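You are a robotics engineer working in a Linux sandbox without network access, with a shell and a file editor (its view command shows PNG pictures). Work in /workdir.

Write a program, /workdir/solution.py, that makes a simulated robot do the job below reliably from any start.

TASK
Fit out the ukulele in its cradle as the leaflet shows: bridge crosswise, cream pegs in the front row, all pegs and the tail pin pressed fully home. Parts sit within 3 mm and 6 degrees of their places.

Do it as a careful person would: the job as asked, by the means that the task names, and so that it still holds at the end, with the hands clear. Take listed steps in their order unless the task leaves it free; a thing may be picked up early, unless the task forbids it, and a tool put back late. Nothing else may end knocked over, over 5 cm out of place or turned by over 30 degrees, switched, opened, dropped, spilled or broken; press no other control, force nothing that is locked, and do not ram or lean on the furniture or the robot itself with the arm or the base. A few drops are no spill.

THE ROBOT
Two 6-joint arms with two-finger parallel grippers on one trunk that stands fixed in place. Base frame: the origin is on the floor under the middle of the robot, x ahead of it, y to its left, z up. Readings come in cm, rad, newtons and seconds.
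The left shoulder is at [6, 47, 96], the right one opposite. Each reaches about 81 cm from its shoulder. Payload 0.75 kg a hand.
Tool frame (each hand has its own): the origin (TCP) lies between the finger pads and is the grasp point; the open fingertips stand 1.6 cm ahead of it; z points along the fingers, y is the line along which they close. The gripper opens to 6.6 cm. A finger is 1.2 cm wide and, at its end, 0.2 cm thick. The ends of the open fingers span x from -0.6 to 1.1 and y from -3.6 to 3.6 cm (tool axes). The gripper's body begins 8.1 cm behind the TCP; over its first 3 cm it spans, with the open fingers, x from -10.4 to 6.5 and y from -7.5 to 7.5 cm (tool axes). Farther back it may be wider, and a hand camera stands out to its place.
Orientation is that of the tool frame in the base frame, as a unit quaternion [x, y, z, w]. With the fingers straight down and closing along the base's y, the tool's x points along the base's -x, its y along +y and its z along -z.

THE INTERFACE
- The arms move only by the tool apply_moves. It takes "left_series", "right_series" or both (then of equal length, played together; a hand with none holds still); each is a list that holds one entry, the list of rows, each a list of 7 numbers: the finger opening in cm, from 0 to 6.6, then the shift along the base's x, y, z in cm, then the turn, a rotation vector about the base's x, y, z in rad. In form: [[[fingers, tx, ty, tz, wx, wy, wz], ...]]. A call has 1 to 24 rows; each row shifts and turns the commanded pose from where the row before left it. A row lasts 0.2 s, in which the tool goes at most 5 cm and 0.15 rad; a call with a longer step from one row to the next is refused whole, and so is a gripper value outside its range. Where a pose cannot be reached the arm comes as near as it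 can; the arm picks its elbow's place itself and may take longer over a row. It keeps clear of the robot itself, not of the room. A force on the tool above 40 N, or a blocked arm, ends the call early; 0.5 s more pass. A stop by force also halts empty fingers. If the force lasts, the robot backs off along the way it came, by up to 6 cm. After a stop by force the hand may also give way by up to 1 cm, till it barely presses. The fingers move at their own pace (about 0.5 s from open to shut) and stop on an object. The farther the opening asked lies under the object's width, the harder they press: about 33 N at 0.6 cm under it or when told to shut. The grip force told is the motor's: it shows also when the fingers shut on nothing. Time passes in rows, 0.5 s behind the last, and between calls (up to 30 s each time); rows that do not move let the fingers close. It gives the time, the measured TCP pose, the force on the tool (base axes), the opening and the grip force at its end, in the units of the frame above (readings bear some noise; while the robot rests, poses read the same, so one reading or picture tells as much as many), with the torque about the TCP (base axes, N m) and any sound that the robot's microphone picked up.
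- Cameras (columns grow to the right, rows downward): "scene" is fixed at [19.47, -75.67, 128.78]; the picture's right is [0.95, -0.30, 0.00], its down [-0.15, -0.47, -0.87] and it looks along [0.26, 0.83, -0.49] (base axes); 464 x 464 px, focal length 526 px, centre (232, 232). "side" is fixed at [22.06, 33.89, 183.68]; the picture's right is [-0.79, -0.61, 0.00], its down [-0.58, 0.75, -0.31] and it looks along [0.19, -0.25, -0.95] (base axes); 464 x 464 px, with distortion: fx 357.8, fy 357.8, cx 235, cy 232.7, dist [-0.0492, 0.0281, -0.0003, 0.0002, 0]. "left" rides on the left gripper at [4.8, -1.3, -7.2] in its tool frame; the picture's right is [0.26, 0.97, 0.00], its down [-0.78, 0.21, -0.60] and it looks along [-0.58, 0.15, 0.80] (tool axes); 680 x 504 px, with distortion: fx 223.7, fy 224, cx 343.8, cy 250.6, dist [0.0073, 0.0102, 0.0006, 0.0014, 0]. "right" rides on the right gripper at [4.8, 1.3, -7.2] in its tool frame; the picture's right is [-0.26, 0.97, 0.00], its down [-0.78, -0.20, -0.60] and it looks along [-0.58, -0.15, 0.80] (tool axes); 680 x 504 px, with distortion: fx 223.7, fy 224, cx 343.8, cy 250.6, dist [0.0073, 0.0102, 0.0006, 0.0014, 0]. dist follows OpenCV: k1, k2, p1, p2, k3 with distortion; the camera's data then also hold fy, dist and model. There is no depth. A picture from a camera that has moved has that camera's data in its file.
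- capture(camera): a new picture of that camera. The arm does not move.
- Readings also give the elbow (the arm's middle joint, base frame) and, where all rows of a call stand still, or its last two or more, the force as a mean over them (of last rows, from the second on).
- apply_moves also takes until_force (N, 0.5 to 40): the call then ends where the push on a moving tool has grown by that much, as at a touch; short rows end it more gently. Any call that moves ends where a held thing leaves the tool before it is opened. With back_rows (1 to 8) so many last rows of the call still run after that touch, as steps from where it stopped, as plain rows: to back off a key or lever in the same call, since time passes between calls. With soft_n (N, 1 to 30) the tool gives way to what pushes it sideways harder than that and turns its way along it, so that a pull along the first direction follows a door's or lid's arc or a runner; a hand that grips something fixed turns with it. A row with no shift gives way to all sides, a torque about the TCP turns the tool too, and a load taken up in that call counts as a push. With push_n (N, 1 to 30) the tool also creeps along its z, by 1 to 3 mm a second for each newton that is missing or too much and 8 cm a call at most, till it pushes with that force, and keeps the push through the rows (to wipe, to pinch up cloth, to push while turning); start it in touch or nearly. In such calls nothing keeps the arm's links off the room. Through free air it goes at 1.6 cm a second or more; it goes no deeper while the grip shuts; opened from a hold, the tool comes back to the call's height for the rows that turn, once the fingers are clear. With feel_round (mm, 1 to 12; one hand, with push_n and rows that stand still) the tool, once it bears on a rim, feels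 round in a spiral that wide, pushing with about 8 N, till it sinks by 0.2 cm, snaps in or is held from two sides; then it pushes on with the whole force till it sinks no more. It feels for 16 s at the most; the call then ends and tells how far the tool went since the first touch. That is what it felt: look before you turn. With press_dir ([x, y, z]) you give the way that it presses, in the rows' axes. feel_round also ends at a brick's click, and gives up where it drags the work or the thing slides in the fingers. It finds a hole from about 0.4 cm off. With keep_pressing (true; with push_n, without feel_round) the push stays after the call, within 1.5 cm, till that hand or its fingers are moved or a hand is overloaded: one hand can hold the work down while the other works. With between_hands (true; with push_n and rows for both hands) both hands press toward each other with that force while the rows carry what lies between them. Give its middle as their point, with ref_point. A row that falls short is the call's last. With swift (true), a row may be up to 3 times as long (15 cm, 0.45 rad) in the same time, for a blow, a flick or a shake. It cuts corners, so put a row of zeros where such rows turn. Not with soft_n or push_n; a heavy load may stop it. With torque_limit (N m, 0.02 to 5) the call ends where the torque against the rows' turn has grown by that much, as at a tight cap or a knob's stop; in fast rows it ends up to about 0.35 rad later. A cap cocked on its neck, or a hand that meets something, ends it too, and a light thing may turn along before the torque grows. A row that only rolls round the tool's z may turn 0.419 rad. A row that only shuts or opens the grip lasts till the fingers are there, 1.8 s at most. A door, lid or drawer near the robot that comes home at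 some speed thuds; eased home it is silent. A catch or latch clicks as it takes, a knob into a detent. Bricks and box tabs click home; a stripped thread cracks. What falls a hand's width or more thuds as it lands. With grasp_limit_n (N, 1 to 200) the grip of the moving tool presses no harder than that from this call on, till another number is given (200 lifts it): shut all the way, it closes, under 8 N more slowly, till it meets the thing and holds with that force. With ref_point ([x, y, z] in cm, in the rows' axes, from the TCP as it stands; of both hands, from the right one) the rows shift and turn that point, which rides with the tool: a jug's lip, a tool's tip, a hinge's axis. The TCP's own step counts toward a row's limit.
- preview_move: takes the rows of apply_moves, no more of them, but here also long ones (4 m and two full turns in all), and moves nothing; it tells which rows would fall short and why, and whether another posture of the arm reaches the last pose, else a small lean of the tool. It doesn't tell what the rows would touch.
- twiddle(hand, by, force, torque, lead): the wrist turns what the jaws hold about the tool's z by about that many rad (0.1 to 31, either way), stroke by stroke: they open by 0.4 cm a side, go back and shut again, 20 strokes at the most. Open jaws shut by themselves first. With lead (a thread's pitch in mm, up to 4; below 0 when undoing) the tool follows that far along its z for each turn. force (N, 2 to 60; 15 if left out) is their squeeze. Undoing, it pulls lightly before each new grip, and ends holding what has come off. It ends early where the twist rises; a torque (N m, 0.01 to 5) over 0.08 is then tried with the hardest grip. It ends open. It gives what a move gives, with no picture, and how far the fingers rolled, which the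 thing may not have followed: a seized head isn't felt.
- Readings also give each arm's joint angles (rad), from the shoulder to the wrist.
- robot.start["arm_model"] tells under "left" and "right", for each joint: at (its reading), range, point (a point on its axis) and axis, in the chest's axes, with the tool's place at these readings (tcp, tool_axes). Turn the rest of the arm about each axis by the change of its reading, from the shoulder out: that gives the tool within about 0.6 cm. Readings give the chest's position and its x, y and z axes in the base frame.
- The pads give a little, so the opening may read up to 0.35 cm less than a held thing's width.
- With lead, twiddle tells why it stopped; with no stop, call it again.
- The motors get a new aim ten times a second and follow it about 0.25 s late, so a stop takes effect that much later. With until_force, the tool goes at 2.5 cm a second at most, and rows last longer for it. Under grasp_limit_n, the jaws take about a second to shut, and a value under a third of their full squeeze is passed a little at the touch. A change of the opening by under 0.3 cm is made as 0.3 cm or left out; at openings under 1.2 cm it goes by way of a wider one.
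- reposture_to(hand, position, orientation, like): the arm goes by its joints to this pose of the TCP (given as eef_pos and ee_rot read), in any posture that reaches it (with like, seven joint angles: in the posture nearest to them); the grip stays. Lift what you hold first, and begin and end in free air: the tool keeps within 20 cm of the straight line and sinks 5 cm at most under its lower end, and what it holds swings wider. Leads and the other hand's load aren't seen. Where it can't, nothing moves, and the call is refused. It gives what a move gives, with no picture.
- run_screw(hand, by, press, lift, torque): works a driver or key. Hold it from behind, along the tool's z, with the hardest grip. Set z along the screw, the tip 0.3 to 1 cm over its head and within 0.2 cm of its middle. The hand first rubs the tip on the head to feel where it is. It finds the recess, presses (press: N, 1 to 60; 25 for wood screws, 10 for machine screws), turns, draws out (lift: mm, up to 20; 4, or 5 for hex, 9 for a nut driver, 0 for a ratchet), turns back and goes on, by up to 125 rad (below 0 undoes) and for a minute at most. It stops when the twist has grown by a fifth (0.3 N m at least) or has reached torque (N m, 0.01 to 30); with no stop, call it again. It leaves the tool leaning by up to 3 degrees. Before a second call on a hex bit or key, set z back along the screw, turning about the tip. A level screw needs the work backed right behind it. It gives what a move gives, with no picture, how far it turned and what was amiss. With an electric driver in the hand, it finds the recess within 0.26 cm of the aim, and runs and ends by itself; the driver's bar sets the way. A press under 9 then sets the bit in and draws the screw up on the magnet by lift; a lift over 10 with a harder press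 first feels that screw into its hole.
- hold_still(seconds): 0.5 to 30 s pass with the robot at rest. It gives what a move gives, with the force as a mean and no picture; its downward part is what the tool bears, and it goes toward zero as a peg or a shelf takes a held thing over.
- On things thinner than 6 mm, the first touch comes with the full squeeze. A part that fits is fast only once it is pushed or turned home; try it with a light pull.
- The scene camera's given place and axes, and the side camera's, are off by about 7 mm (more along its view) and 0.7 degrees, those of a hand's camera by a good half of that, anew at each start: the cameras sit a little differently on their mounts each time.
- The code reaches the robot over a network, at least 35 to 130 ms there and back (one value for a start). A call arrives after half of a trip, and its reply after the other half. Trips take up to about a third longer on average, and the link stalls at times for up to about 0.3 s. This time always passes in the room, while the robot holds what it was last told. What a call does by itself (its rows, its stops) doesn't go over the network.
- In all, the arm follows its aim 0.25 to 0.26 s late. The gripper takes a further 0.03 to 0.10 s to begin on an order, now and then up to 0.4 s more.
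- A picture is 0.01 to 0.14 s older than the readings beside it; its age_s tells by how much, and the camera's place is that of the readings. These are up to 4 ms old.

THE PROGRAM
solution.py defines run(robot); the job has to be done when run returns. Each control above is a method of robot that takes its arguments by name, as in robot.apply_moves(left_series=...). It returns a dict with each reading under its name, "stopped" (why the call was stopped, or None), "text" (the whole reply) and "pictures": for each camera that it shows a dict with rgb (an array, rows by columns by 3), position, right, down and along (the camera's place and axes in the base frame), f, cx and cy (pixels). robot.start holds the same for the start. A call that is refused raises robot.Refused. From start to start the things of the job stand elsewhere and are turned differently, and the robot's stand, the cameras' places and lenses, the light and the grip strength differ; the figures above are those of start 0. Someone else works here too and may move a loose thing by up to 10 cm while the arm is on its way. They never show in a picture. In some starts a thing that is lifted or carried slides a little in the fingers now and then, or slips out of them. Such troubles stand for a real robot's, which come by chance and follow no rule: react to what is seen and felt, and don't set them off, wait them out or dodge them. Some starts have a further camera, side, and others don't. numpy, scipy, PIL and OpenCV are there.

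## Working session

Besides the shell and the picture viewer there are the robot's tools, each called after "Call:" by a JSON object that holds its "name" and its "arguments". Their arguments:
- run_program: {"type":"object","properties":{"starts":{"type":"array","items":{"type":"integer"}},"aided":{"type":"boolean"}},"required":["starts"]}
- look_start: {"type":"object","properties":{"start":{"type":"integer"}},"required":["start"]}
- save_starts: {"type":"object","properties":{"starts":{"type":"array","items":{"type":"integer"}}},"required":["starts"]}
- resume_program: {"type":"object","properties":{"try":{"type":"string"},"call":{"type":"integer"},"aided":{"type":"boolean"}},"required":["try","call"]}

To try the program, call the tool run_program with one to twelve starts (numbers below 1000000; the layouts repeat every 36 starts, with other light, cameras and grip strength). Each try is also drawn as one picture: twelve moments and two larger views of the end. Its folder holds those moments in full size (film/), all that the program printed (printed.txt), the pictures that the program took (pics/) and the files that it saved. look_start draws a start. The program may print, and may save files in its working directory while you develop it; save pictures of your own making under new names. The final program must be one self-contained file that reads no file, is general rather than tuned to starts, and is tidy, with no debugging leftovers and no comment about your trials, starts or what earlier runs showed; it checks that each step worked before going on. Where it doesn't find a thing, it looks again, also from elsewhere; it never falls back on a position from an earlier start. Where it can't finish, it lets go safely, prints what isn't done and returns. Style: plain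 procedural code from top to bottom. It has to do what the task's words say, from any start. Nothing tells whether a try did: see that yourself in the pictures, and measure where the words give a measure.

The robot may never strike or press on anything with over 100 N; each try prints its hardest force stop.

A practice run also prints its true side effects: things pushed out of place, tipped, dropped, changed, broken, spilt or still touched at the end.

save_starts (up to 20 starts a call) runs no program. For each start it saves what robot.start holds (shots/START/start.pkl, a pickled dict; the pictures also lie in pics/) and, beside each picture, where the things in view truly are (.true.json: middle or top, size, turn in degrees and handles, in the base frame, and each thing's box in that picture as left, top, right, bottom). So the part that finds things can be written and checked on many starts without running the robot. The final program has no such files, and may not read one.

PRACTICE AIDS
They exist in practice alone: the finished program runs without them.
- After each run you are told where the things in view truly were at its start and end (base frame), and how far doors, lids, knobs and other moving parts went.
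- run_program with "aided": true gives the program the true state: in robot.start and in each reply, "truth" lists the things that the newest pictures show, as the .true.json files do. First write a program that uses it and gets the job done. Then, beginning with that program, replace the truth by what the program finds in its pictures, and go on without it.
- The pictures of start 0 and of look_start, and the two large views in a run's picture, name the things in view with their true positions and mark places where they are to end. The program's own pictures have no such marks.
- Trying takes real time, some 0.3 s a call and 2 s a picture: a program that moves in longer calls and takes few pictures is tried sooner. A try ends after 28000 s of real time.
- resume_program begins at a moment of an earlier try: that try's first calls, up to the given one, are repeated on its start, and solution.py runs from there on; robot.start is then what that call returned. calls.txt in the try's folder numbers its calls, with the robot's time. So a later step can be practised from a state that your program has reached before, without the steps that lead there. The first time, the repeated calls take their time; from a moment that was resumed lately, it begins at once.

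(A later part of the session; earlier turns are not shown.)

```bash
cd /workdir; cat src/20_shapes.py src/35_things.py src/40_scene.py src/70_survey.py
```

```text
# ---------------------------------------------------------------- shapes

# A paint is a box in (log red/green, log blue/green, log green), taken against the table's green. Glossy paints have a second box.
PAINTS = {
    "table": [[(-0.09, 0.09), (-0.12, 0.12), (-0.85, 0.45)]],
    "orange": [[(0.46, 0.72), (-0.75, -0.03), (-0.62, 0.35)], [(0.34, 0.50), (-0.03, 0.20), (-0.10, 0.70)]],
    "wood": [[(0.31, 0.44), (-0.32, -0.04), (-0.40, 0.55)]],
    "cream": [[(0.18, 0.33), (-0.02, 0.25), (-0.45, 0.90)]],
    "brown": [[(0.30, 0.62), (-0.35, 0.15), (-1.50, -0.35)], [(0.28, 0.45), (0.00, 0.25), (-0.80, -0.08)]],
    "black": [[(-0.15, 0.60), (-0.45, 0.45), (-4.00, -0.85)]],
    "ebony": [[(-0.15, 0.45), (-0.30, 0.50), (-4.00, -1.00)], [(0.13, 0.32), (0.08, 0.32), (-1.00, -0.25)]],
    "ink": [[(-0.10, 1.60), (-1.60, 0.45), (-4.00, -0.55)]],
    "brass": [[(0.30, 0.85), (-2.20, -0.62), (-1.20, 0.80)]],
    "teal": [[(-0.35, 0.12), (-0.15, 0.35), (-2.50, -0.70)], [(0.05, 0.22), (0.12, 0.32), (-0.90, 0.15)]],
    "petal": [[(0.12, 0.32), (0.02, 0.30), (-0.25, 1.20)]],
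    "any": [[(-9, 9), (-9, 9), (-9, 9)]],
}
PAINT = {name: k for k, name in enumerate(PAINTS)}
PAINT_BOX = np.array([[boxes[0], boxes[-1]] for boxes in PAINTS.values()], np.float32)
PAINT_SOFT = np.array([0.05, 0.08, 0.14], np.float32)


def circle(radius, x=0.0, y=0.0, n=24):
    a = np.arange(n) * 2 * np.pi / n
    return np.c_[x + radius * np.cos(a), y + radius * np.sin(a)]


def oblong(length, width, x=0.0, y=0.0):
    return np.array([[1, 1], [-1, 1], [-1, -1], [1, -1]]) * [length / 2, width / 2] + [x, y]


def at_height(outline, z):
    return np.c_[outline, np.full(len(outline), float(z))]


def solid(points, paint, weight=1.0):
    """A convex piece. Its outline in a picture is fitted with that weight."""
    points = np.asarray(points, float)
    planes = np.unique(np.round(ConvexHull(points).equations, 5), axis=0)
    middle = points.mean(0)
    return dict(points=points, planes=planes, paint=PAINT[paint], weight=weight, middle=middle,
                radius=np.linalg.norm(points - middle, axis=1).max())


def prism(outline, z0, z1, paint, weight=1.0):
    return solid(np.r_[at_height(outline, z0), at_height(outline, z1)], paint, weight)


def lathe(profile, paint, weight=1.0, x=0.0, y=0.0):
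    return solid(np.vstack([at_height(circle(r, x, y), z) for r, z in profile]), paint, weight)


def marks(outline, z, breadth, inside, outside="any", weight=1.0, wall=0, closed=True):
    """Edges that run anticlockwise round a patch of that breadth on a level face, as rows of
    start, end, inner paint, outer paint, weight, the wall below (+1: seen, -1: hidden, 0: either), and breadth."""
    a = at_height(outline, z)
    rest = np.tile([PAINT[inside], PAINT[outside], weight, wall, breadth], (len(a), 1))
    rows = np.c_[a, np.roll(a, -1, 0), rest]
    return rows if closed else rows[:-1]


def shape(solids, edges=()):
    return dict(solids=solids, marks=np.vstack([np.zeros((0, 11)), *edges]))


# ---------------------------------------------------------------- the things of the job (cm)

# The ukulele's frame: the middle of the sound hole on the top face, y toward the tail.
HALF_BODY = np.array([[1.31, 10.54], [2.92, 10.26], [4.39, 9.63], [5.78, 8.57], [6.83, 7.08], [7.68, 5.47], [8.14, 3.41],
                      [8.33, 1.2], [8.31, -1.02], [7.83, -3.04], [7.08, -5.52], [5.88, -8.11], [5.12, -10.37], [4.55, -12.34],
                      [3.43, -14.69], [2.36, -16.59], [2.2, -18.0], [2.11, -25.0], [2.11, -31.89], [2.78, -33.09],
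                      [3.72, -34.65], [3.85, -37.0], [3.95, -41.0], [3.97, -44.61], [3.45, -45.83], [2.53, -46.48], [1.38, -46.9]])
TOP_HEIGHT = 3.8
TAIL_HOLE, NUT_SLOT, DOWELS = 8.3, -31.85, (-14.5, -27.5)
MEDALLION_PITS = [(2.7, -8.5), (-2.7, -8.5)]
PEG_ROWS, PEG_COLUMNS = {"black": 2.3, "cream": -2.3}, (-35.5, -38.5, -41.5, -44.5)
FINGERTIP = np.array([0.34, 0.0, 1.6])


def mirrored(half):
    return np.r_[half[::-1], half * [-1, 1]]


def ukulele_shape():
    edges = [marks(mirrored(HALF_BODY), -0.1, 4, "orange", "table", 0.3, -1), marks(mirrored(HALF_BODY), -2.5, 4, "orange", "any", 0.1, 1),
             marks(circle(0.43, 0, TAIL_HOLE, 16), 0, 0.85, "ink", "orange"), marks(oblong(3.66, 0.87, 0, NUT_SLOT), 0, 0.85, "ink", "orange", 0.5),
             marks(circle(5.05, n=48), 0, 0.5, "any", "orange", 0.3, -1)]
    for k in range(36):
        angles, radii = (10 * k + np.array([-4.18, 0, 4.18])) * DEG, np.array([5.47, 6.59, 5.47])
        edges.append(marks(np.c_[radii * np.cos(angles), radii * np.sin(angles)], 0, 0.5, "ink", "orange", closed=False))
    edges += [marks(circle(0.435, x, y, 16), 0, 0.85, "ink", "orange") for x in PEG_ROWS.values() for y in PEG_COLUMNS]
    edges += [marks(circle(1.45, x, y), 0, 1.5, "any", "orange", 0.5, -1) for x, y in MEDALLION_PITS]
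    solids = [prism(mirrored(HALF_BODY[a:b]) * [0.97, 1], -2.5, -0.1, "orange", 0) for a, b in ((15, 19), (0, 16), (18, 27))]
    solids += [prism(circle(4.6), -1, -0.09, "ink", 0)] + [lathe([(0.3, 0), (0.3, 0.66), (0.19, 0.9)], "cream", 1, 0, y) for y in DOWELS]
    return shape(solids, edges)


def fingers_shape(width):
    """The two fingers at that opening, in the tool's frame."""
    wedge = np.array([(0.84, 0, 1.6), (-0.165, 0, 1.6), (0.84, 0.18, 1.6), (-0.165, 0.18, 1.6), (1.9, 0.55, -3.75), (1.9, 2.55, -3.75),
                      (-2.69, 0.71, -5.45), (-2.69, 2.85, -5.45), (1.57, 0.7, -5.45), (1.57, 2.5, -5.45)])
    bulge = [(1.77, -3.8), (2.27, -4.3), (2.52, -4.85), (2.42, -5.45), (1.8, -5.85), (1.8, -9), (-2.8, -9), (-2.8, -5.3), (-0.3, -3.8)]
    root = np.array([(x, y, z) for x, z in bulge for y in (0.15 - 0.1 * z, 2.6)])
    return shape([solid(points * [1, side, 1] + [0, side * width / 2, 0], "black", weight)
                  for side in (-1, 1) for points, weight in ((wedge, 1), (root, 0))])


def peg_shape(paint):
    return shape([lathe([(0.3, 0), (0.4, 0.15), (0.4, 1.35)], paint, 0.2), lathe([(0.68, 1.35), (0.68, 1.56)], paint), lathe([(0.36, 1.56), (0.36, 2.39)], paint),
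                  lathe([(0.64, 2.39), (0.8, 2.54), (0.8, 3.62), (0.58, 3.9)], paint)])


def pin_shape():
    return shape([lathe([(0.3, 0), (0.4, 0.15), (0.4, 1.35)], "brass", 0.3), lathe([(0.68, 1.35), (0.68, 1.6)], "brass"),
                  lathe([(0.68, 1.7), (0.9, 2.0), (0.9, 2.85), (0.565, 3.2)], "brass")])


def medallion_shape():
    angles = np.arange(7, 18) * np.pi / 6
    petal = np.c_[0.72 + 0.45 * np.cos(angles), 0.26 * np.sin(angles)]
    return shape([prism(circle(0.9), 1.3, 1.401, "petal", 0), lathe([(1.4, 0), (1.4, 1.2), (1.23, 1.4)], "teal", 0.5)],
                 [marks(petal @ about(2, k * np.pi / 3)[:2, :2], 1.4, 0.5, "petal", closed=False) for k in range(6)])


def soundboard_shape():
    return shape([prism(oblong(5.4, 1.8), 0.6, 1.8, "brown", 1.5), prism(circle(5, n=48), 0, 0.6, "wood", 0.7)],
                 [marks(oblong(4.47, 0.48), 1.8, 0.48, "ink", weight=0.5)])


def fretboard_shape():
    holes = [marks(circle(0.345, 0, y, 12), 0.8, 0.69, "any", "brown", 2) for y in (6.65, -6.35)]
    frets = [21.47 - 31.72 * 2 ** (-k / 12) for k in (1, *range(3, 13), 14, 15)]
    sides = [marks(np.array([[-1.9, y - side * 0.07], [1.9, y - side * 0.07]])[::-side], 0.82, 0.3, "brown", weight=0.3, closed=False)
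             for y in frets for side in (-1, 1)]
    return shape([prism(oblong(4.2, 20.4), 0, 0.8, "brown")], holes + sides)


def rack_shape():
    return shape([prism(oblong(9.43, 23.9), 0, 1.75, "wood")])


def block_shape():
    return shape([prism(oblong(6, 10), 0, 1.0, "wood")], [marks(oblong(3.65, 0.9, 0, -3), 1.0, 0.9, "any", "wood", 0.5)])


def leaflet_shape():
    """The room behind the ukulele in which the leaflet leans back."""
    return shape([solid([(x, y, z - TOP_HEIGHT) for x, z in ((10, 0), (24, 27), (45, 27), (45, 0)) for y in (-56, 14)], "any", 0)])


def across(axis, width, heights, drawback=0.0):
    return [(np.array([0, 0, z]), np.eye(3)["xy".index(axis)], width, drawback + 0.3 * k) for k, z in enumerate(heights)]


# Per kind: its shape; the ways it can lie (turn about x, and the turn about z after which it looks the same); where to
# pinch it (point, closing direction, width, drawback); the step between turns that fit alike; the foot that goes into its
# seat, and how deep; how closely to aim; from what depth on it is caught; how near the bottom it counts as home; and the
# forces with which to push it in from the grip and to press it from above.
LOOSE_FIT = dict(depth=0.6, leeway=0.02, entry=0.1, home=0.15, pushes=(2,), presses=(5, 10))
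PUSH_FIT = dict(lies=[(0, 15), (82, 360)], alike=15, foot=at_height(circle(0.3, n=8), 0), depth=1.35, leeway=0.04, entry=0.2, home=0.06,
                pushes=(9, 14), presses=(18, 26, 34))
KINDS = {
    "ukulele": dict(form=ukulele_shape(), lies=[(0, 360)], raised=TOP_HEIGHT - 2.5),
    "rack": dict(form=rack_shape(), lies=[(0, 180)]),
    "block": dict(form=block_shape(), lies=[(0, 360)]),
    "soundboard": dict(LOOSE_FIT, form=soundboard_shape(), lies=[(0, 180)], alike=180, foot=at_height(circle(5), 0),
                       pinches=across("y", 1.8, [1.1]) + across("x", 5.4, [1.1], 2.0)),
    "fretboard": dict(LOOSE_FIT, form=fretboard_shape(), lies=[(0, 180)], alike=360, raised=0.4, slant=np.array([0.4, 3, 10]), aside=[-4.5, 0, 0],
                      foot=np.array([[0.5, 6.65, 0], [-0.5, 6.65, 0], [0, -6.35, 0]]), depth=0.9, leeway=0.04, entry=0.28,
                      pinches=[(np.array([0, y, 0.4]), np.eye(3)[0], 4.2, (y / 6) ** 2) for y in range(-8, 9, 2)]),
    "nut": dict(LOOSE_FIT, form=shape([prism(oblong(3.6, 0.8), 0, 1.8, "ebony")]), lies=[(0, 180), (90, 180)], alike=180,
                foot=at_height(oblong(3.6, 0.8), 0), pinches=across("y", 0.8, [1.1, 1.4]) + across("x", 3.6, [1.1, 1.4], 0.6)),
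    "saddle": dict(LOOSE_FIT, form=shape([prism(oblong(4.4, 0.4), 0, 1.9, "cream")]), lies=[(0, 180), (90, 180)], alike=180,
                   foot=at_height(oblong(4.4, 0.4), 0), pinches=across("y", 0.4, [1.2]) + across("x", 4.4, [1.2], 0.6)),
    "medallion": dict(LOOSE_FIT, form=medallion_shape(), lies=[(0, 60)], alike=15, foot=at_height(circle(1.4), 0), pinches=across("x", 2.8, [0.85])),
    "tail pin": dict(PUSH_FIT, form=pin_shape(), pinches=across("x", 1.8, [2.2])),
    "cream peg": dict(PUSH_FIT, form=peg_shape("cream"), pinches=across("x", 1.6, [2.75])),
    "black peg": dict(PUSH_FIT, form=peg_shape("ebony"), pinches=across("x", 1.6, [2.75])),
}


# ---------------------------------------------------------------- where things are, and how well that is known
# Each thing (the table and the hands too) has a pose on what carries it. One covariance spans them all.

TABLE_HEIGHT = 74.0
MAP_CORNER, MAP_SIZE, MAP_STEP = np.array([15.0, -75.0]), (425, 750), 0.2


def add_thing(world, name, **facts):
    count = len(world["cov"])
    world["cov"] = np.pad(world["cov"], (0, 6))
    world["things"][name] = dict(name=name, slot=slice(count, count + 6), on=None, local=None, **facts)
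    return world["things"][name]


def place_of(thing):
    return thing["local"] if thing["on"] is None else place_of(thing["on"]) @ thing["local"]


def known(thing):
    return thing["local"] is not None and (thing["on"] is None or known(thing["on"]))


def carrier_axes(thing):
    return np.kron(np.eye(2), np.eye(3) if thing["on"] is None else place_of(thing["on"])[:3, :3])


def loosen(world, thing, cov):
    axes = carrier_axes(thing)
    world["cov"][thing["slot"], thing["slot"]] += axes.T @ cov @ axes


def put(world, thing, T, cov, on=None):
    thing.update(on=on, local=T if on is None else inv(place_of(on)) @ T)
    world["cov"][thing["slot"], :] = world["cov"][:, thing["slot"]] = 0
    loosen(world, thing, cov)


def sway(world, thing, point):
    """How a point that rides with the thing is twisted by errors in all the poses."""
    rates = np.zeros((6, len(world["cov"])))
    while thing is not None:
        arm = np.eye(6)
        arm[:3, 3:] = -skew(point - place_of(thing)[:3, 3])
        rates[:, thing["slot"]] = arm @ carrier_axes(thing)
        thing = thing["on"]
    return rates


def around_it(world, *but):
    return [(t["form"], place_of(t)) for t in world["things"].values() if "form" in t and known(t) and not any(t is b for b in but)]


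def in_the_way(world, view, thing):
    return around_it(world, thing) + [(view["fingers"], place_of(view["arm"]))]


def doubt_of(world, view, thing):
    point = place_of(thing)[:3, 3]
    rates = sway(world, thing, point) - sway(world, view["arm"], point)
    return rates, rates @ world["cov"] @ rates.T + spread(0.005, 0.02)


def sighting(world, view, thing, slack=0, start=None):
    return fit(view, thing["form"], place_of(thing), doubt_of(world, view, thing)[1] + slack, in_the_way(world, view, thing), start)


def locate(world, view, thing, least=0.5, slack=None, start=None):
    """Fits a thing where it is expected, or within the slack if it fits much better there.
    If it is found, corrects its pose, the hand's, and all that hangs on them."""
    if not known(thing):
        return False
    found = sighting(world, view, thing, start=start)
    if slack is not None and found["share"] < 0.8:
        moved = sighting(world, view, thing, slack)
        if merit(moved) > 1.35 * merit(found) and moved["share"] > least:
            loosen(world, thing, slack)
            found = moved
    if found["share"] < least or found["count"] < 12:
        return False
    rates, cov = doubt_of(world, view, thing)
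    seen = inv(view["pose"]) @ found["pose"]
    gain = world["cov"] @ rates.T @ np.linalg.inv(cov)
    world["cov"] -= gain @ (cov - found["cov"]) @ gain.T
    for _ in range(3):
        step = gain @ twist_to(place_of(thing), view["pose"] @ seen)
        for other in filter(known, world["things"].values()):
            other["local"] = twisted(other["local"], step[other["slot"]])
        view["pose"] = place_of(view["arm"]) @ view["arm"]["mount"]
    return True


def cells(points):
    return np.clip(np.round((points[..., :2] - MAP_CORNER) / MAP_STEP).astype(int), 0, np.array(MAP_SIZE) - 1)


def cell_points(stride=1):
    return np.stack(np.meshgrid(*(np.arange(0, n, stride) for n in MAP_SIZE), indexing="ij"), -1) * MAP_STEP + MAP_CORNER


def height_map(world, *but):
    """The height of the table and of what stands on it, seen from above."""
    heights, points = np.full(MAP_SIZE, place_of(world["things"]["table"])[2, 3], np.float32), cell_points()
    placed, ukulele = around_it(world, *but), world["things"]["ukulele"]
    for form, T in placed + ([(leaflet_shape(), place_of(ukulele))] if known(ukulele) else []):
        for piece in form["solids"]:
            corners = cells(carry(T, piece["points"]))
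            (x0, y0), (x1, y1) = corners.min(0), corners.max(0) + 1
            normals = piece["planes"][:, :3] @ T[:3, :3].T
            normals[np.abs(normals[:, 2]) < 1e-6, 2] = 1e-6
            z = -(points[x0:x1, y0:y1] @ normals[:, :2].T + piece["planes"][:, 3] - normals @ T[:3, 3]) / normals[:, 2]
            top, bottom = z[..., normals[:, 2] > 0].min(-1), z[..., normals[:, 2] < 0].max(-1)
            heights[x0:x1, y0:y1] = np.maximum(heights[x0:x1, y0:y1], np.where(top > bottom, top, 0))
    return heights


def under(grid, points):
    where = cells(points)
    return grid[where[..., 0], where[..., 1]]


def corners_of(form):
    return np.vstack([piece["points"] for piece in form["solids"]])


def lying(thing, degrees):
    """The thing turned about x and set down, with the middle of its first piece over the origin."""
    T = spin("x", degrees)
    middle = carry(T, thing["form"]["solids"][0]["middle"])
    return shifted(T, [-middle[0], -middle[1], thing.get("raised", 0) - carry(T, corners_of(thing["form"]))[:, 2].min()])


def probes_of(form, T):
    """Points on top of a shape with their paints, and points just outside it at its foot and at its top."""
    corners, dice = carry(T, corners_of(form)), np.random.default_rng(0)
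    gap = 0.5 + 0.03 * np.ptp(corners[:, :2], axis=0).max()
    points = dice.uniform(corners[:, :2].min(0) - gap, corners[:, :2].max(0) + gap, (900, 2))
    above = pose([0, 0, 500], about(0, np.pi))
    depth, paints = cast(np.c_[points * [1, -1] / 500, np.ones(len(points))], pieces_of(dict(pose=above), [(form, T)]))
    on = np.isfinite(depth)
    away = np.linalg.norm(points[:, None] - points[on], axis=-1).min(1)
    ring = points[(away > 0.6 * gap) & (away < 1.2 * gap)][:40]
    rows = np.concatenate([np.flatnonzero(on & (paints == paint))[:40] for paint in np.unique(paints[on])])
    return np.c_[points, 500 - depth][rows], paints[rows], [at_height(ring, z) for z in (corners[:, 2].min(), corners[:, 2].max())]


def ground_in(view, others):
    """Where the picture shows the table, or other things that are known to stand there."""
    covered = np.zeros(view["rgb"].shape[:2], np.float32)
    for piece, T in pieces_of(view, others):
        points = carry(T, piece["points"])
        if points[:, 2].min() > 0.5:
            cv2.fillConvexPoly(covered, cv2.convexHull(to_pixels(view, flatten(points)).clip(-2000, 2000).astype(np.int32)), 0.7)
    return np.maximum(paint_map(view, PAINT["table"]), covered)


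def guesses(world, view, thing, heights):
    """Poses at which the picture has the thing's paints and the ground round them, the likeliest first."""
    others, found = in_the_way(world, view, thing), []
    first = thing["form"]["solids"][0]
    size = np.ptp(corners_of(thing["form"])[:, :2], axis=0).max()
    spots = cell_points(2 + int(size / 12)).reshape(-1, 2)
    spots = np.c_[spots, under(heights, spots)]
    spots = spots[spots[:, 2] < heights.min() + (7 if thing.get("handled") else 1)]
    ground, bare = ground_in(view, others), paint_map(view, PAINT["table"])
    shows = cv2.dilate(paint_map(view, first["paint"], 1.5), np.ones((9, 9))) * (1 - bare) > 0.3
    for tip, period in thing["lies"]:
        base = lying(thing, tip)
        middles = spots + carry(base, first["middle"])
        pixels, ahead = project(view, middles), carry(inv(view["pose"]), middles)
        rows = np.flatnonzero(in_frame(view, pixels) & (ahead[:, 2] > 3) & (np.linalg.norm(ahead, axis=1) < 45 + size))
        rows = rows[shows[tuple(pixels[rows].round().astype(int).T[::-1])]]
        depth, paint = cast(ahead[rows] / ahead[rows, 2:], pieces_of(view, others))
        rows = rows[depth > ahead[rows, 2] + np.where(paint == first["paint"], 5, 0)][:30000]
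        if not len(rows):
            continue
        clear = lookup(ground, project(view, spots[rows, None] + at_height(circle(min(size / 2 + 1, 8), n=12), 0))).mean(1)
        rows = np.random.default_rng(0).permutation(rows[clear >= min(0.5, clear.max() - 0.2)])[:1200]
        inner, paints, outer = probes_of(thing["form"], base)
        for yaw in np.arange(-period / 2, period / 2, np.clip(300 / size, 5, 20)):
            R = spin("z", yaw)
            inside = project(view, spots[rows, None] + carry(R, inner))
            outside = [project(view, spots[rows, None] + carry(R, ring)) for ring in outer]
            score = sum(lookup(paint_map(view, p), inside[:, paints == p], cv2.BORDER_CONSTANT).sum(1) for p in set(paints)) / len(paints)
            score += np.maximum(*(lookup(ground, ring) for ring in outside)).mean(1) - lookup(bare, inside).mean(1)
            found += [(score[k], shifted(R @ base, spots[rows[k]])) for k in np.argsort(-score)[:12]]
    best = []
    for score, T in sorted(found, key=lambda pair: -pair[0]):
        apart = (twist_to(T, other) for other in best)
        if score > 0.8 and len(best) < 6 and all(np.linalg.norm(d[:3]) > 1 + size / 25 or np.linalg.norm(d[3:]) > 0.7 for d in apart):
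            best.append(T)
    return best


def search(world, view, thing):
    """Looks for a thing anywhere in the picture."""
    table, heights, best = world["things"]["table"], height_map(world, thing), None
    slant = thing.get("slant", np.array([0.02, 0.2, 0.2]))
    rough = 0.4 + np.ptp(corners_of(thing["form"])) / 40
    for T in guesses(world, view, thing, heights):
        camera = sway(world, table, T[:3, 3]) - sway(world, view["arm"], T[:3, 3])
        cov = spread([rough, rough, slant[0]], [*slant[1:], 10], about(2, heading(T) * DEG)) + camera @ world["cov"] @ camera.T
        found = fit(view, thing["form"], T, cov, in_the_way(world, view, thing), tries=1)
        found["worth"] = found["share"] * min(found["count"], 30) / 30
        middle = carry(found["pose"], thing["form"]["solids"][0]["middle"])
        if found["worth"] > 0.65 and under(heights, middle) < middle[2] and (best is None or found["worth"] > best["worth"]):
            best, guess = found, T
    return best is not None and settle_on(world, view, thing, guess, best["pose"], slant)


def settle_on(world, view, thing, guess, seen, slant):
    """Enters a thing that rests on its support like the guess and shows in the picture at the pose seen."""
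    T = twisted(guess, twist_to(guess, seen) * [1, 1, 0, 0, 0, 1])
    put(world, thing, T, spread([5, 5, slant[0]], [*slant[1:], 30], about(2, heading(T) * DEG)), world["things"]["table"])
    return locate(world, view, thing, start=seen)


def in_plain_view(world, view, thing):
    shown = [len(edge_samples(view, [(thing["form"], place_of(thing))], others, 2.5)["pixels"]) for others in (in_the_way(world, view, thing), ())]
    return shown[0] > max(30, 0.6 * shown[1]) and in_frame(view, project(view, place_of(thing)[:3, 3]), 25)


def review(world, view, thing):
    """Checks a thing's place against the picture, and searches the picture for it if it is unknown or not where it was."""
    if locate(world, view, thing, least=0.8):
        return True
    if known(thing) and not in_plain_view(world, view, thing):
        return False
    if search(world, view, thing) or locate(world, view, thing):
        return True
    thing["local"] = None
    return False


# ---------------------------------------------------------------- finding the things

# Places (x, y, z, tilt) from which a hand's camera takes in the table.
STATIONS = {"left": [(48, 10, 98, 15), (42, 5, 96, 0), (44, 36, 98, 0), (52, 36, 98, 25), (34, 28, 96, 0)],
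            "right": [(48, -10, 98, 15), (42, -5, 96, 0), (44, -36, 98, 0), (52, -30, 98, 20), (34, -24, 96, 0)]}
PARKED = {"left": (36, 46, 102, 0), "right": (36, -46, 102, 0)}


def park(world, arm):
    if not arm.get("parked"):
        travel(world, arm, pointing(arm, *PARKED[arm["name"]]))
        arm["parked"] = True


def call_up(world, arm):
    """Gives an arm the table to itself."""
    for other in world["arms"]:
        if other is not arm:
            park(world, other)
    if arm.get("parked"):
        arm.update(parked=False, astray=True)


def stock(world, view, holder):
    """Enters what stands in a holder, which is turned whichever way round the picture bears out."""
    parts = [part for part in world["parts"] if part.get("kept", [None])[0] is holder and not part.get("handled")]
    fingers = [(view["fingers"], place_of(view["arm"]))]
    ways = [holder["local"] @ spin("z", degrees) for degrees in range(0, 360, holder["lies"][0][1])]
    scores = [sum(fit(view, part["form"], place_of(holder["on"]) @ way @ part["kept"][1], spread(0.2, 1), fingers, tries=1)["share"] for part in parts)
              for way in ways]
    if max(scores) > 0.3 * len(parts):
        holder.update(local=ways[np.argmax(scores)], stocked=True)
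        for part in parts:
            put(world, part, place_of(holder) @ part["kept"][1], lever(spread([0.04, 0.04, 0.02], [1.5, 1.5, 5]), -1.3 * UP), holder)


def take_stock(world, view):
    """Checks or finds all that stands free on the table."""
    for thing in world["things"].values():
        if "form" in thing and not thing.get("done") and (thing.get("handled") or "kept" not in thing):
            if thing["name"] == "ukulele" and view["placed"] or thing.get("stocked"):
                continue
            if review(world, view, thing) and thing["name"] in ("rack", "block"):
                stock(world, view, thing)


def survey(world, enough, jitter=0.0):
    """Looks over the table from one station after another till there is enough."""
    for arm in world["arms"]:
        for k, (x, y, z, tilt) in enumerate(STATIONS[arm["name"]]):
            if enough(arm, k):
                break
            call_up(world, arm)
            travel(world, arm, pointing(arm, x + jitter, y + 2 * jitter, z - abs(jitter), tilt))
            take_stock(world, look(world, arm))


def set_up(robot):
    """The world before anything is seen: the table, the hands, and the parts with their seats, in the leaflet's order."""
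    world = dict(robot=robot, things={}, cov=np.zeros((0, 0)), parts=[], heard="")
    put(world, add_thing(world, "table"), pose([50, 0, TABLE_HEIGHT]), spread([0, 0, 0.5], 0))
    world["arms"] = [add_arm(world, hand) for hand in ("left", "right")]
    ukulele, rack, block = (add_thing(world, name, **KINDS[name]) for name in ("ukulele", "rack", "block"))

    def add_part(name, kind, host, place, kept=None):
        part = add_thing(world, name, kind=kind, host=host, seat=pose(place), **KINDS[kind])
        if kept:
            part["kept"] = kept[0], pose(kept[1])
        world["parts"].append(part)
        return part

    soundboard = add_part("soundboard", "soundboard", ukulele, (0, 0, -0.6))
    add_part("fretboard", "fretboard", ukulele, (0, -21.15, 0))
    add_part("nut", "nut", ukulele, (0, NUT_SLOT, -0.6))
    add_part("saddle", "saddle", soundboard, (0, 0, 1.2), (block, (0, 3, 0.5)))
    add_part("tail pin", "tail pin", ukulele, (0, TAIL_HOLE, -1.35), (rack, (0, -10, 0.4)))
    for k, (x, y) in enumerate(MEDALLION_PITS):
        add_part(f"medallion {k + 1}", "medallion", ukulele, (x, y, -0.6))
    for colour, x in PEG_ROWS.items():
        for k, y in enumerate(PEG_COLUMNS):
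            add_part(f"{colour} peg {k + 1}", f"{colour} peg", ukulele, (x, y, -1.35), (rack, (2.75 * np.sign(x), 10 - 5 * k, 0.4)))
    return world
```

```bash
cd /workdir; cat src/30_vision.py; cat dev/hooks.py
```

```text
# ---------------------------------------------------------------- fitting shapes to pictures

GAMMA = 2.2
BLOOM = 0.3


def read_picture(picture):
    """A picture brought to even exposure, with the colour of the table in it and the camera's lens."""
    rgb = picture["rgb"].astype(np.float32)
    few = rgb[::4, ::4].reshape(-1, 3)
    log = np.log(few + 2)
    green = (2 * log[:, 1] - log[:, 0] - log[:, 2] > 0.25) & (log[:, 1] > log[:, 0] + 0.03) & (few[:, 1] > 0.35 * np.percentile(few[:, 1], 80))
    table = np.median(few[green], axis=0) if green.mean() > 0.01 else np.array([0.83, 1, 0.76]) * 0.8 * np.percentile(few[:, 1], 80)
    gain = 120 / max(table[1], 5)
    return dict(rgb=rgb * np.float32(gain), table=np.log(table * gain + 6).astype(np.float32), maps={},
                dist=np.array(picture.get("dist", np.zeros(5)), float), focal=np.array([picture["f"], picture.get("fy", picture["f"])]),
                centre=np.array([picture["cx"], picture["cy"]]) - 0.5)


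def to_pixels(view, flat):
    """Pixels of points given on the plane one unit ahead of the camera."""
    k1, k2, p1, p2, _ = view["dist"]
    x, y = np.clip(flat[..., 0], -4, 4), np.clip(flat[..., 1], -4, 4)
    r2 = x * x + y * y
    gain = 1 + k1 * r2 + k2 * r2 * r2
    bent = np.stack([x * gain + 2 * p1 * x * y + p2 * (r2 + 2 * x * x), y * gain + p1 * (r2 + 2 * y * y) + 2 * p2 * x * y], -1)
    return bent * view["focal"] + view["centre"]


def from_pixels(view, pixels):
    flat = (np.asarray(pixels, float) - view["centre"]) / view["focal"]
    for _ in range(12):
        flat = flat + 0.8 * (pixels - to_pixels(view, flat)) / view["focal"]
    return np.concatenate([flat, np.ones(flat.shape[:-1] + (1,))], -1)


def flatten(points):
    return points[..., :2] / np.maximum(points[..., 2:], 0.3)


def project(view, points):
    return to_pixels(view, flatten(carry(inv(view["pose"]), points)))


def in_frame(view, pixels, margin=3):
    height, width = view["rgb"].shape[:2]
    return ((pixels >= margin) & (pixels <= [width - 1 - margin, height - 1 - margin])).all(-1)


def lookup(image, pixels, border=cv2.BORDER_REPLICATE):
    return cv2.remap(image, pixels.astype(np.float32), None, cv2.INTER_LINEAR, borderMode=border)


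def hues(view, rgb):
    log = np.log(np.maximum(rgb, 0) + 6) - view["table"]
    return np.stack([log[..., 0] - log[..., 1], log[..., 2] - log[..., 1], log[..., 1]], -1)


def likeness(hue, boxes):
    excess = [np.maximum(np.maximum(boxes[..., k, :, 0] - hue, hue - boxes[..., k, :, 1]), 0) / PAINT_SOFT for k in (0, 1)]
    return np.exp(-0.5 * np.minimum(*(np.einsum("...i,...i", e, e) for e in excess)))


def paint_map(view, paint, blur=0):
    maps = view["maps"]
    if "hue" not in maps:
        maps["hue"] = hues(view, cv2.GaussianBlur(view["rgb"], (0, 0), 0.7))
    if (paint, blur) not in maps:
        maps[paint, blur] = (cv2.GaussianBlur(paint_map(view, paint), (0, 0), blur) if blur
                             else likeness(maps["hue"], PAINT_BOX[paint]))
    return maps[paint, blur]


def cast(rays, pieces, own=None):
    """Depth and paint of what rays from the camera meet first. Pieces are (solid, its pose in the camera's frame)."""
    depth, paint = np.full(len(rays), np.inf), np.full(len(rays), PAINT["any"])
    directions = unit(rays)
    for k, (piece, T) in enumerate(pieces):
        middle = carry(T, piece["middle"])
        far = np.linalg.norm(middle)
        near = directions @ middle > (np.sqrt(far ** 2 - piece["radius"] ** 2) if far > piece["radius"] else -far)
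        if own is not None:
            near &= own != k
        if not near.any():
            continue
        normals = piece["planes"][:, :3] @ T[:3, :3].T
        offsets = piece["planes"][:, 3] - normals @ T[:3, 3]
        rate = rays[near] @ normals.T
        rate[np.abs(rate) < 1e-9] = 1e-9
        t = -offsets / rate
        enter, leave = np.where(rate < 0, t, 0).max(1), np.where(rate > 0, t, np.inf).min(1)
        hit = (enter < leave) & (enter < depth[near])
        rows = np.flatnonzero(near)[hit]
        depth[rows], paint[rows] = enter[hit], piece["paint"]
    return depth, paint


def pieces_of(view, placed):
    to_camera = inv(view["pose"])
    return [(piece, to_camera @ T) for form, T in placed for piece in form["solids"]]


def edge_samples(view, placed, others=(), step=3.0, margin=2.0):
    """Points along the edges of the placed shapes that the camera sees past each other and the other shapes."""
    rows, count = [np.zeros((0, 10))], 0
    for form, T in placed:
        C = inv(view["pose"]) @ T
        m = form["marks"]
        a, b = carry(C, m[:, :3]), carry(C, m[:, 3:6])
        wall_seen = (np.cross(b - a, C[:3, 2]) * a).sum(1) < 0
        along, inward = (flatten(a + 0.01 * unit(step)) - flatten(a) for step in (b - a, np.cross(C[:3, 2], b - a)))
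        breadth = 100 * view["focal"][0] * m[:, 10] * np.abs((unit(along)[:, ::-1] * inward) @ [1, -1])
        keep = (unit(a) @ C[:3, 2] < -0.12) & (breadth > 2.4) & ((m[:, 9] == 0) | ((m[:, 9] > 0) == wall_seen))
        rows.append(np.c_[b, a, m[:, 6:9], np.full(len(m), -1)][keep])
        for piece in form["solids"]:
            points = carry(C, piece["points"])
            if piece["weight"] and points[:, 2].min() > 0.5:
                rim = points[cv2.convexHull(flatten(points).astype(np.float32) * 200, returnPoints=False)[:, 0]]
                rest = np.tile([piece["paint"], PAINT["any"], piece["weight"], count], (len(rim), 1))
                rows.append(np.c_[rim, np.roll(rim, -1, 0), rest])
            count += 1
    rows = np.vstack(rows)
    rows = rows[(rows[:, 2] > 0.5) & (rows[:, 5] > 0.5)]
    ends = to_pixels(view, flatten(rows[:, :6].reshape(-1, 2, 3)))
    lengths = np.minimum(np.linalg.norm(ends[:, 1] - ends[:, 0], axis=1), 900)
    total = np.cumsum(lengths)
    places = np.arange(step / 2, total[-1], step) if len(rows) else np.zeros(0)
    k = np.searchsorted(total, places)
    share = 1 - (total[k] - places) / np.maximum(lengths[k], 1e-9)
    rows = rows[k]
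    share = share * rows[:, 2] / (share * rows[:, 2] + (1 - share) * rows[:, 5])
    points = rows[:, :3] + share[:, None] * (rows[:, 3:6] - rows[:, :3])
    flat = flatten(points)
    pixels = to_pixels(view, flat)
    along = unit(to_pixels(view, flatten(points + 1e-3 * unit(rows[:, 3:6] - rows[:, :3]))) - pixels)
    outward = np.c_[along[:, 1], -along[:, 0]]
    keep = in_frame(view, pixels)
    rows, points, flat, pixels, outward = (v[keep] for v in (rows, points, flat, pixels, outward))
    inside, outside, own = rows[:, 6].astype(int), rows[:, 7].astype(int), rows[:, 9].astype(int)
    pieces = pieces_of(view, [*placed, *others])
    keep = np.ones(len(rows), bool)
    for side in (-1, 1):
        depth, paint = cast(np.c_[flat + side * margin * outward / view["focal"], np.ones(len(flat))], pieces, own)
        keep &= depth > points[:, 2] - np.where(own < 0, 0.25 + 0.035 * points[:, 2], 0.1)
    keep &= (own < 0) | (paint != inside)
    found = dict(points=carry(view["pose"], points), pixels=pixels, outward=outward, inside=inside, outside=outside, weight=rows[:, 8])
    return {name: values[keep] for name, values in found.items()}


def pixel_rates(view, points, pivot):
    """How the pixels of points move as their body is twisted about the pivot."""
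    base = project(view, points)
    rates = np.stack([(project(view, points + 0.01 * e) - base) / 0.01 for e in np.eye(3)], -1)
    return np.concatenate([rates, -rates @ skew(points - pivot)], -1)


def find_edges(view, samples, reach):
    """For each sample: how far outward its edge lies in the picture, and how well that edge matches its paints."""
    pixels, outward = samples["pixels"], samples["outward"]
    steps = np.arange(-2 * (reach + 2), 2 * (reach + 2) + 1) / 2
    line = pixels[:, None] + steps[:, None] * outward[:, None]
    along = (outward[:, ::-1] * [1, -1])[:, None]
    profile = sum(lookup(view["rgb"], line + s * along) for s in (-0.8, 0, 0.8)) / 3
    hue = hues(view, profile)
    inner, outer = hue[:, :-8], hue[:, 8:]
    box_in, box_out = PAINT_BOX[samples["inside"]][:, None], PAINT_BOX[samples["outside"]][:, None]
    match = np.where((samples["outside"] == PAINT["any"])[:, None], 1 - 0.7 * likeness(outer, box_in), likeness(outer, box_out))
    match = match * likeness(inner, box_in)
    contrast = profile[:, 8:] - profile[:, :-8]
    slope = ((profile[:, 5:-3] - profile[:, 3:-5]) * unit(contrast)).sum(-1)
    level = profile[:, 4:-4].mean(-1) + 25
    quality = match * np.clip(slope / level / 0.12 - 0.25, 0, 1)
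    peak = (slope[:, 1:-1] >= slope[:, :-2]) & (slope[:, 1:-1] > slope[:, 2:])
    offsets = steps[5:-5]
    worth = peak * quality[:, 1:-1] * np.sqrt(np.maximum(slope[:, 1:-1], 0)) * np.exp(-(offsets / reach) ** 2)
    k, n = worth.argmax(1), np.arange(len(pixels))
    light = (profile[n[:, None], k[:, None] + np.arange(1, 10)] / 120) ** GAMMA
    rise = np.maximum(((light[:, 2:] - light[:, :-2]) * unit(light[:, -1] - light[:, 0])[:, None]).sum(-1), 1e-6) ** 3
    return offsets[k] + rise @ np.arange(-3, 4) / 2 / rise.sum(1), quality[n, k + 1] * peak[n, k]


def sift(view, form, T, cov, others, blurs, dice):
    """The pose within the covariance at which the shape's paints best lie on those of the picture."""
    start, root = T, np.linalg.cholesky(cov)
    mean, scatter = np.zeros(6), 2 * np.eye(6)
    for blur in blurs:
        T = twisted(start, root @ mean)
        s = edge_samples(view, [(form, T)], others, step=max(2.0, blur), margin=1.0)
        if len(s["pixels"]) < 8:
            return T
        thin = slice(None, None, 1 + len(s["pixels"]) // 260)
        s = {name: values[thin] for name, values in s.items()}
        rates = pixel_rates(view, s["points"], T[:3, 3]) @ root
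        free = s["outside"] == PAINT["any"]
        centre = mean
        for _ in range(3):
            tries = np.r_[[mean], dice.multivariate_normal(mean, scatter, 500)]
            pixels = s["pixels"] + np.einsum("nij,kj->kni", rates, tries - centre)
            score = np.zeros(pixels.shape[:2])
            for paint in np.unique(s["inside"]):
                rows, image = s["inside"] == paint, paint_map(view, paint, blur)
                span = (blur + 0.7) * s["outward"][rows]
                score[:, rows] = lookup(image, pixels[:, rows] - span) - lookup(image, pixels[:, rows] + span)
            for paint in np.unique(s["outside"][~free]):
                rows, image = s["outside"] == paint, paint_map(view, paint, blur)
                span = (blur + 0.7) * s["outward"][rows]
                score[:, rows] = (score[:, rows] + lookup(image, pixels[:, rows] + span) - lookup(image, pixels[:, rows] - span)) / 2
            total = (score * in_frame(view, pixels, 0)).mean(1) - 0.002 * (tries ** 2).sum(1)
            best = tries[np.argsort(-total)[:25]]
            mean, scatter = best[:6].mean(0), 0.85 * np.cov(best.T) + 0.2 * scatter
    return twisted(start, root @ mean)


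def snap(view, form, expected, cov, others, T):
    """Draws the shape's edges from pose T onto those of the picture, where all of them may lie outward by the bloom (pixels)."""
    prior = np.diag(np.full(7, BLOOM ** -2))
    prior[:6, :6] = np.linalg.inv(cov)
    for reach in (5, 3, 2):
        s = edge_samples(view, [(form, T)], others, step=2.5)
        if len(s["pixels"]) < 8:
            return dict(pose=expected, cov=cov, share=0.0, count=0)
        offsets, quality = find_edges(view, s, reach)
        rates = np.c_[np.einsum("ni,nij->nj", s["outward"], pixel_rates(view, s["points"], T[:3, 3])), np.ones(len(offsets))]
        gone, twist = np.r_[twist_to(expected, T), 0], np.zeros(7)
        for scale in np.geomspace(0.6 * reach, 0.22 * reach + 0.1, 6):
            weight = 1.5 * quality * s["weight"] / (1 + ((offsets - rates @ twist) / scale) ** 2) ** 2
            information = prior + (rates.T * weight) @ rates
            twist = np.linalg.solve(information, (rates.T * weight) @ offsets - prior @ gone)
        T = twisted(T, twist[:6])
    good = (quality > 0.25) & (np.abs(offsets - rates @ twist) < 1.0)
    return dict(pose=T, cov=np.linalg.inv(information)[:6, :6], share=np.average(good, weights=s["weight"]), count=int(good.sum()))


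def merit(found):
    return found["share"] * found["count"] ** 0.5


def fit(view, form, T, cov, others=(), start=None, tries=3):
    """Fits a shape that is expected at T, within cov (start: where it is known to show). Gives its pose,
    that pose's covariance, the share of its visible edges that were found, and their number."""
    best = snap(view, form, T, cov, others, T if start is None else start)
    s = edge_samples(view, [(form, T)], others, step=6)
    if start is not None or len(s["pixels"]) < 4:
        return best
    rates = np.einsum("ni,nij->nj", s["outward"], pixel_rates(view, s["points"], T[:3, 3]))
    doubt = np.sqrt(np.einsum("ni,ij,nj", rates, cov, rates) / len(rates))
    blurs = [blur for blur in (16, 10, 6, 3, 1.5) if blur <= max(1.5, min(doubt, 0.3 * np.ptp(s["pixels"], axis=0).max()))]
    dice, rough = np.random.default_rng(0), T
    for _ in range(tries):
        rough = sift(view, form, rough, cov, others, blurs, dice)
        found = snap(view, form, T, cov, others, rough)
        if merit(found) > 1.05 * merit(best):
            best = found
        if best["share"] > 0.75:
            break
    return best




import pickle, time, traceback
LOG, MOVES, CLOCK, BUDGET = [], [], [0.0], dict(looks=300, wall=2400)
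_look, _fit, _run = look, fit, run
OUT = open("log.txt", "w")
def fmt(a):
    return " ".join(str(np.round(x, 2).tolist() if isinstance(x, np.ndarray) else round(float(x), 2) if isinstance(x, (float, np.floating)) else x) for x in a)
def say(*a):
    OUT.write("%d " % (len(LOG) - 1) + fmt(a) + "\n"); OUT.flush()
def snapshot(world):
    return {n: place_of(t) for n, t in world["things"].items() if known(t)}
def close_log(world):
    if LOG and "after" not in LOG[-1]:
        LOG[-1]["after"] = snapshot(world); LOG[-1]["cam"] = LOG[-1].pop("view")["pose"]
        pickle.dump(LOG[-1], open("look%03d.pkl" % (len(LOG) - 1), "wb")); LOG[-1] = dict(after=0)
class Spy:
    def __init__(s, robot): s.robot, s.start, s.Refused, s.calls = robot, robot.start, robot.Refused, 0
    def __getattr__(s, name):
        def call(**k):
            r = getattr(s.robot, name)(**k); s.last = r; s.calls += 1; CLOCK[0] = r.get("time", CLOCK[0])
            extra = {k: v for k, v in r.items() if not k.startswith(("left_", "right_", "chest")) and k not in ("text", "pictures", "time", "truth", "taken", "stops so far") and "allow a turn" not in k and v is not None}
            if extra: say("call", s.calls, name, str(extra)[:300])
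            return r
        return call
def look(world, arm):
    close_log(world)
    if len(LOG) > BUDGET["looks"] or time.time() - T0 > BUDGET["wall"]: raise RuntimeError("budget")
    LOG.append(dict(fits=[], hand=arm["name"], width=arm["width"], before=snapshot(world), call=world["robot"].calls))
    view = _look(world, arm); r = world["robot"].last
    pic = dict(r["pictures"][arm["name"]]); pic["rgb"] = cv2.imencode(".png", pic["rgb"])[1]
    LOG[-1].update(picture=pic, view=view, q=arm["q"], truth=r.get("truth"))
    return view
def fit(view, form, T, cov, others=(), start=None, tries=3):
    f = _fit(view, form, T, cov, others, start, tries)
    if LOG and "fits" in LOG[-1]:
        kind = [k for k, v in KINDS.items() if v["form"] is form]
        LOG[-1]["fits"].append((kind[0] if kind else "fingers", T, cov, f))
    return f
_send = send
def send(world, arm, aims, **o):
    close_log(world)
    r = _send(world, arm, aims, **o); arm["force"] = np.array(world["robot"].last[arm["name"] + "_contact_force"])
    return r
def shares():
    return " ".join("%s %.2f/%d" % (k[:3], f["share"], f["count"]) for k, _, _, f in LOG[-1].get("fits", [])[-3:])
_follow = follow
def follow(world, arm, path, free=True, newtons=0):
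    rec = dict(hand=arm["name"], q0=arm["q"], aim0=arm["aim"], path=np.array(path), lags=arm["lags"].copy(), free=free, newtons=newtons, look=len(LOG), astray=arm["astray"])
    r = _follow(world, arm, path, free, newtons)
    MOVES.append(dict(rec, q=arm["q"], aim=arm["aim"], ran=r, force=arm["force"], links=arm["links"]))
    return r
def where(part):
    if not known(part) or not known(part["host"]): return ["?"]
    d = twist_to(seat_of(part, part["depth"]), place_of(part))
    return [d[:3], (d[3:] / DEG).round(1)]
def traced(name, tell):
    inner = globals()[name]
    def outer(world, *a, **k):
        c = world["robot"].calls; r = inner(world, *a, **k); say(name, *tell(r, world["robot"].calls - c, *a)); return r
    globals()[name] = outer
traced("see_held", lambda r, n, p: [*where(p), "F", p["hand"]["force"].round(0).astype(int), "w", p["hand"]["width"], (inv(p["hand"]["local"]) @ place_of(p))[:3, 3], shares()])
traced("see_standing", lambda r, n, a, p: [r, place_of(p)[:3, 3] if known(p) else None, shares()])
traced("trim", lambda r, n, p, g: [n, *where(p)])
traced("sink", lambda r, n, p, by: [by, *where(p)])
traced("inspect", lambda r, n, v, p: [p["name"], r, "proud", proud(p), *where(p), shares()])
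traced("press", lambda r, n, p, f: [f])
traced("pick", lambda r, n, p, pl: [p["name"], r, pl["arm"]["name"], "cost", pl["cost"], "w", pl["width"], "tilt", np.arcsin(-(pl["goal"] @ pl["grip"])[2, 0]) / DEG, "relay" in pl])
traced("set_down", lambda r, n, p, g: [r, g[:3, 3], place_of(p)[:3, 3] if known(p) else None, lean(place_of(p)) if known(p) else None, shares()])
traced("find", lambda r, n, p: [p["name"], r, *([place_of(p)[:3, 3], lean(place_of(p))] if r else [])])
traced("survey", lambda r, n, *a: [n])
traced("fit_part", lambda r, n, p: ["=====", p["name"], r, n, "calls; now", WORLD[0]["robot"].calls, "t", CLOCK[0], "cpu", time.process_time(), "wall", time.time() - T0])
WORLD, T0, _set_up = [], time.time(), set_up
def set_up(robot):
    WORLD.append(_set_up(Spy(robot))); return WORLD[0]
def run(robot):
    try: _run(robot)
    except Exception: print(traceback.format_exc()[-900:])
    close_log(WORLD[0]); pickle.dump(MOVES, open("moves.pkl", "wb"))
    print(len(LOG), "looks", WORLD[0]["robot"].calls, "calls", round(CLOCK[0]), "s; wall", round(time.time() - T0))
```

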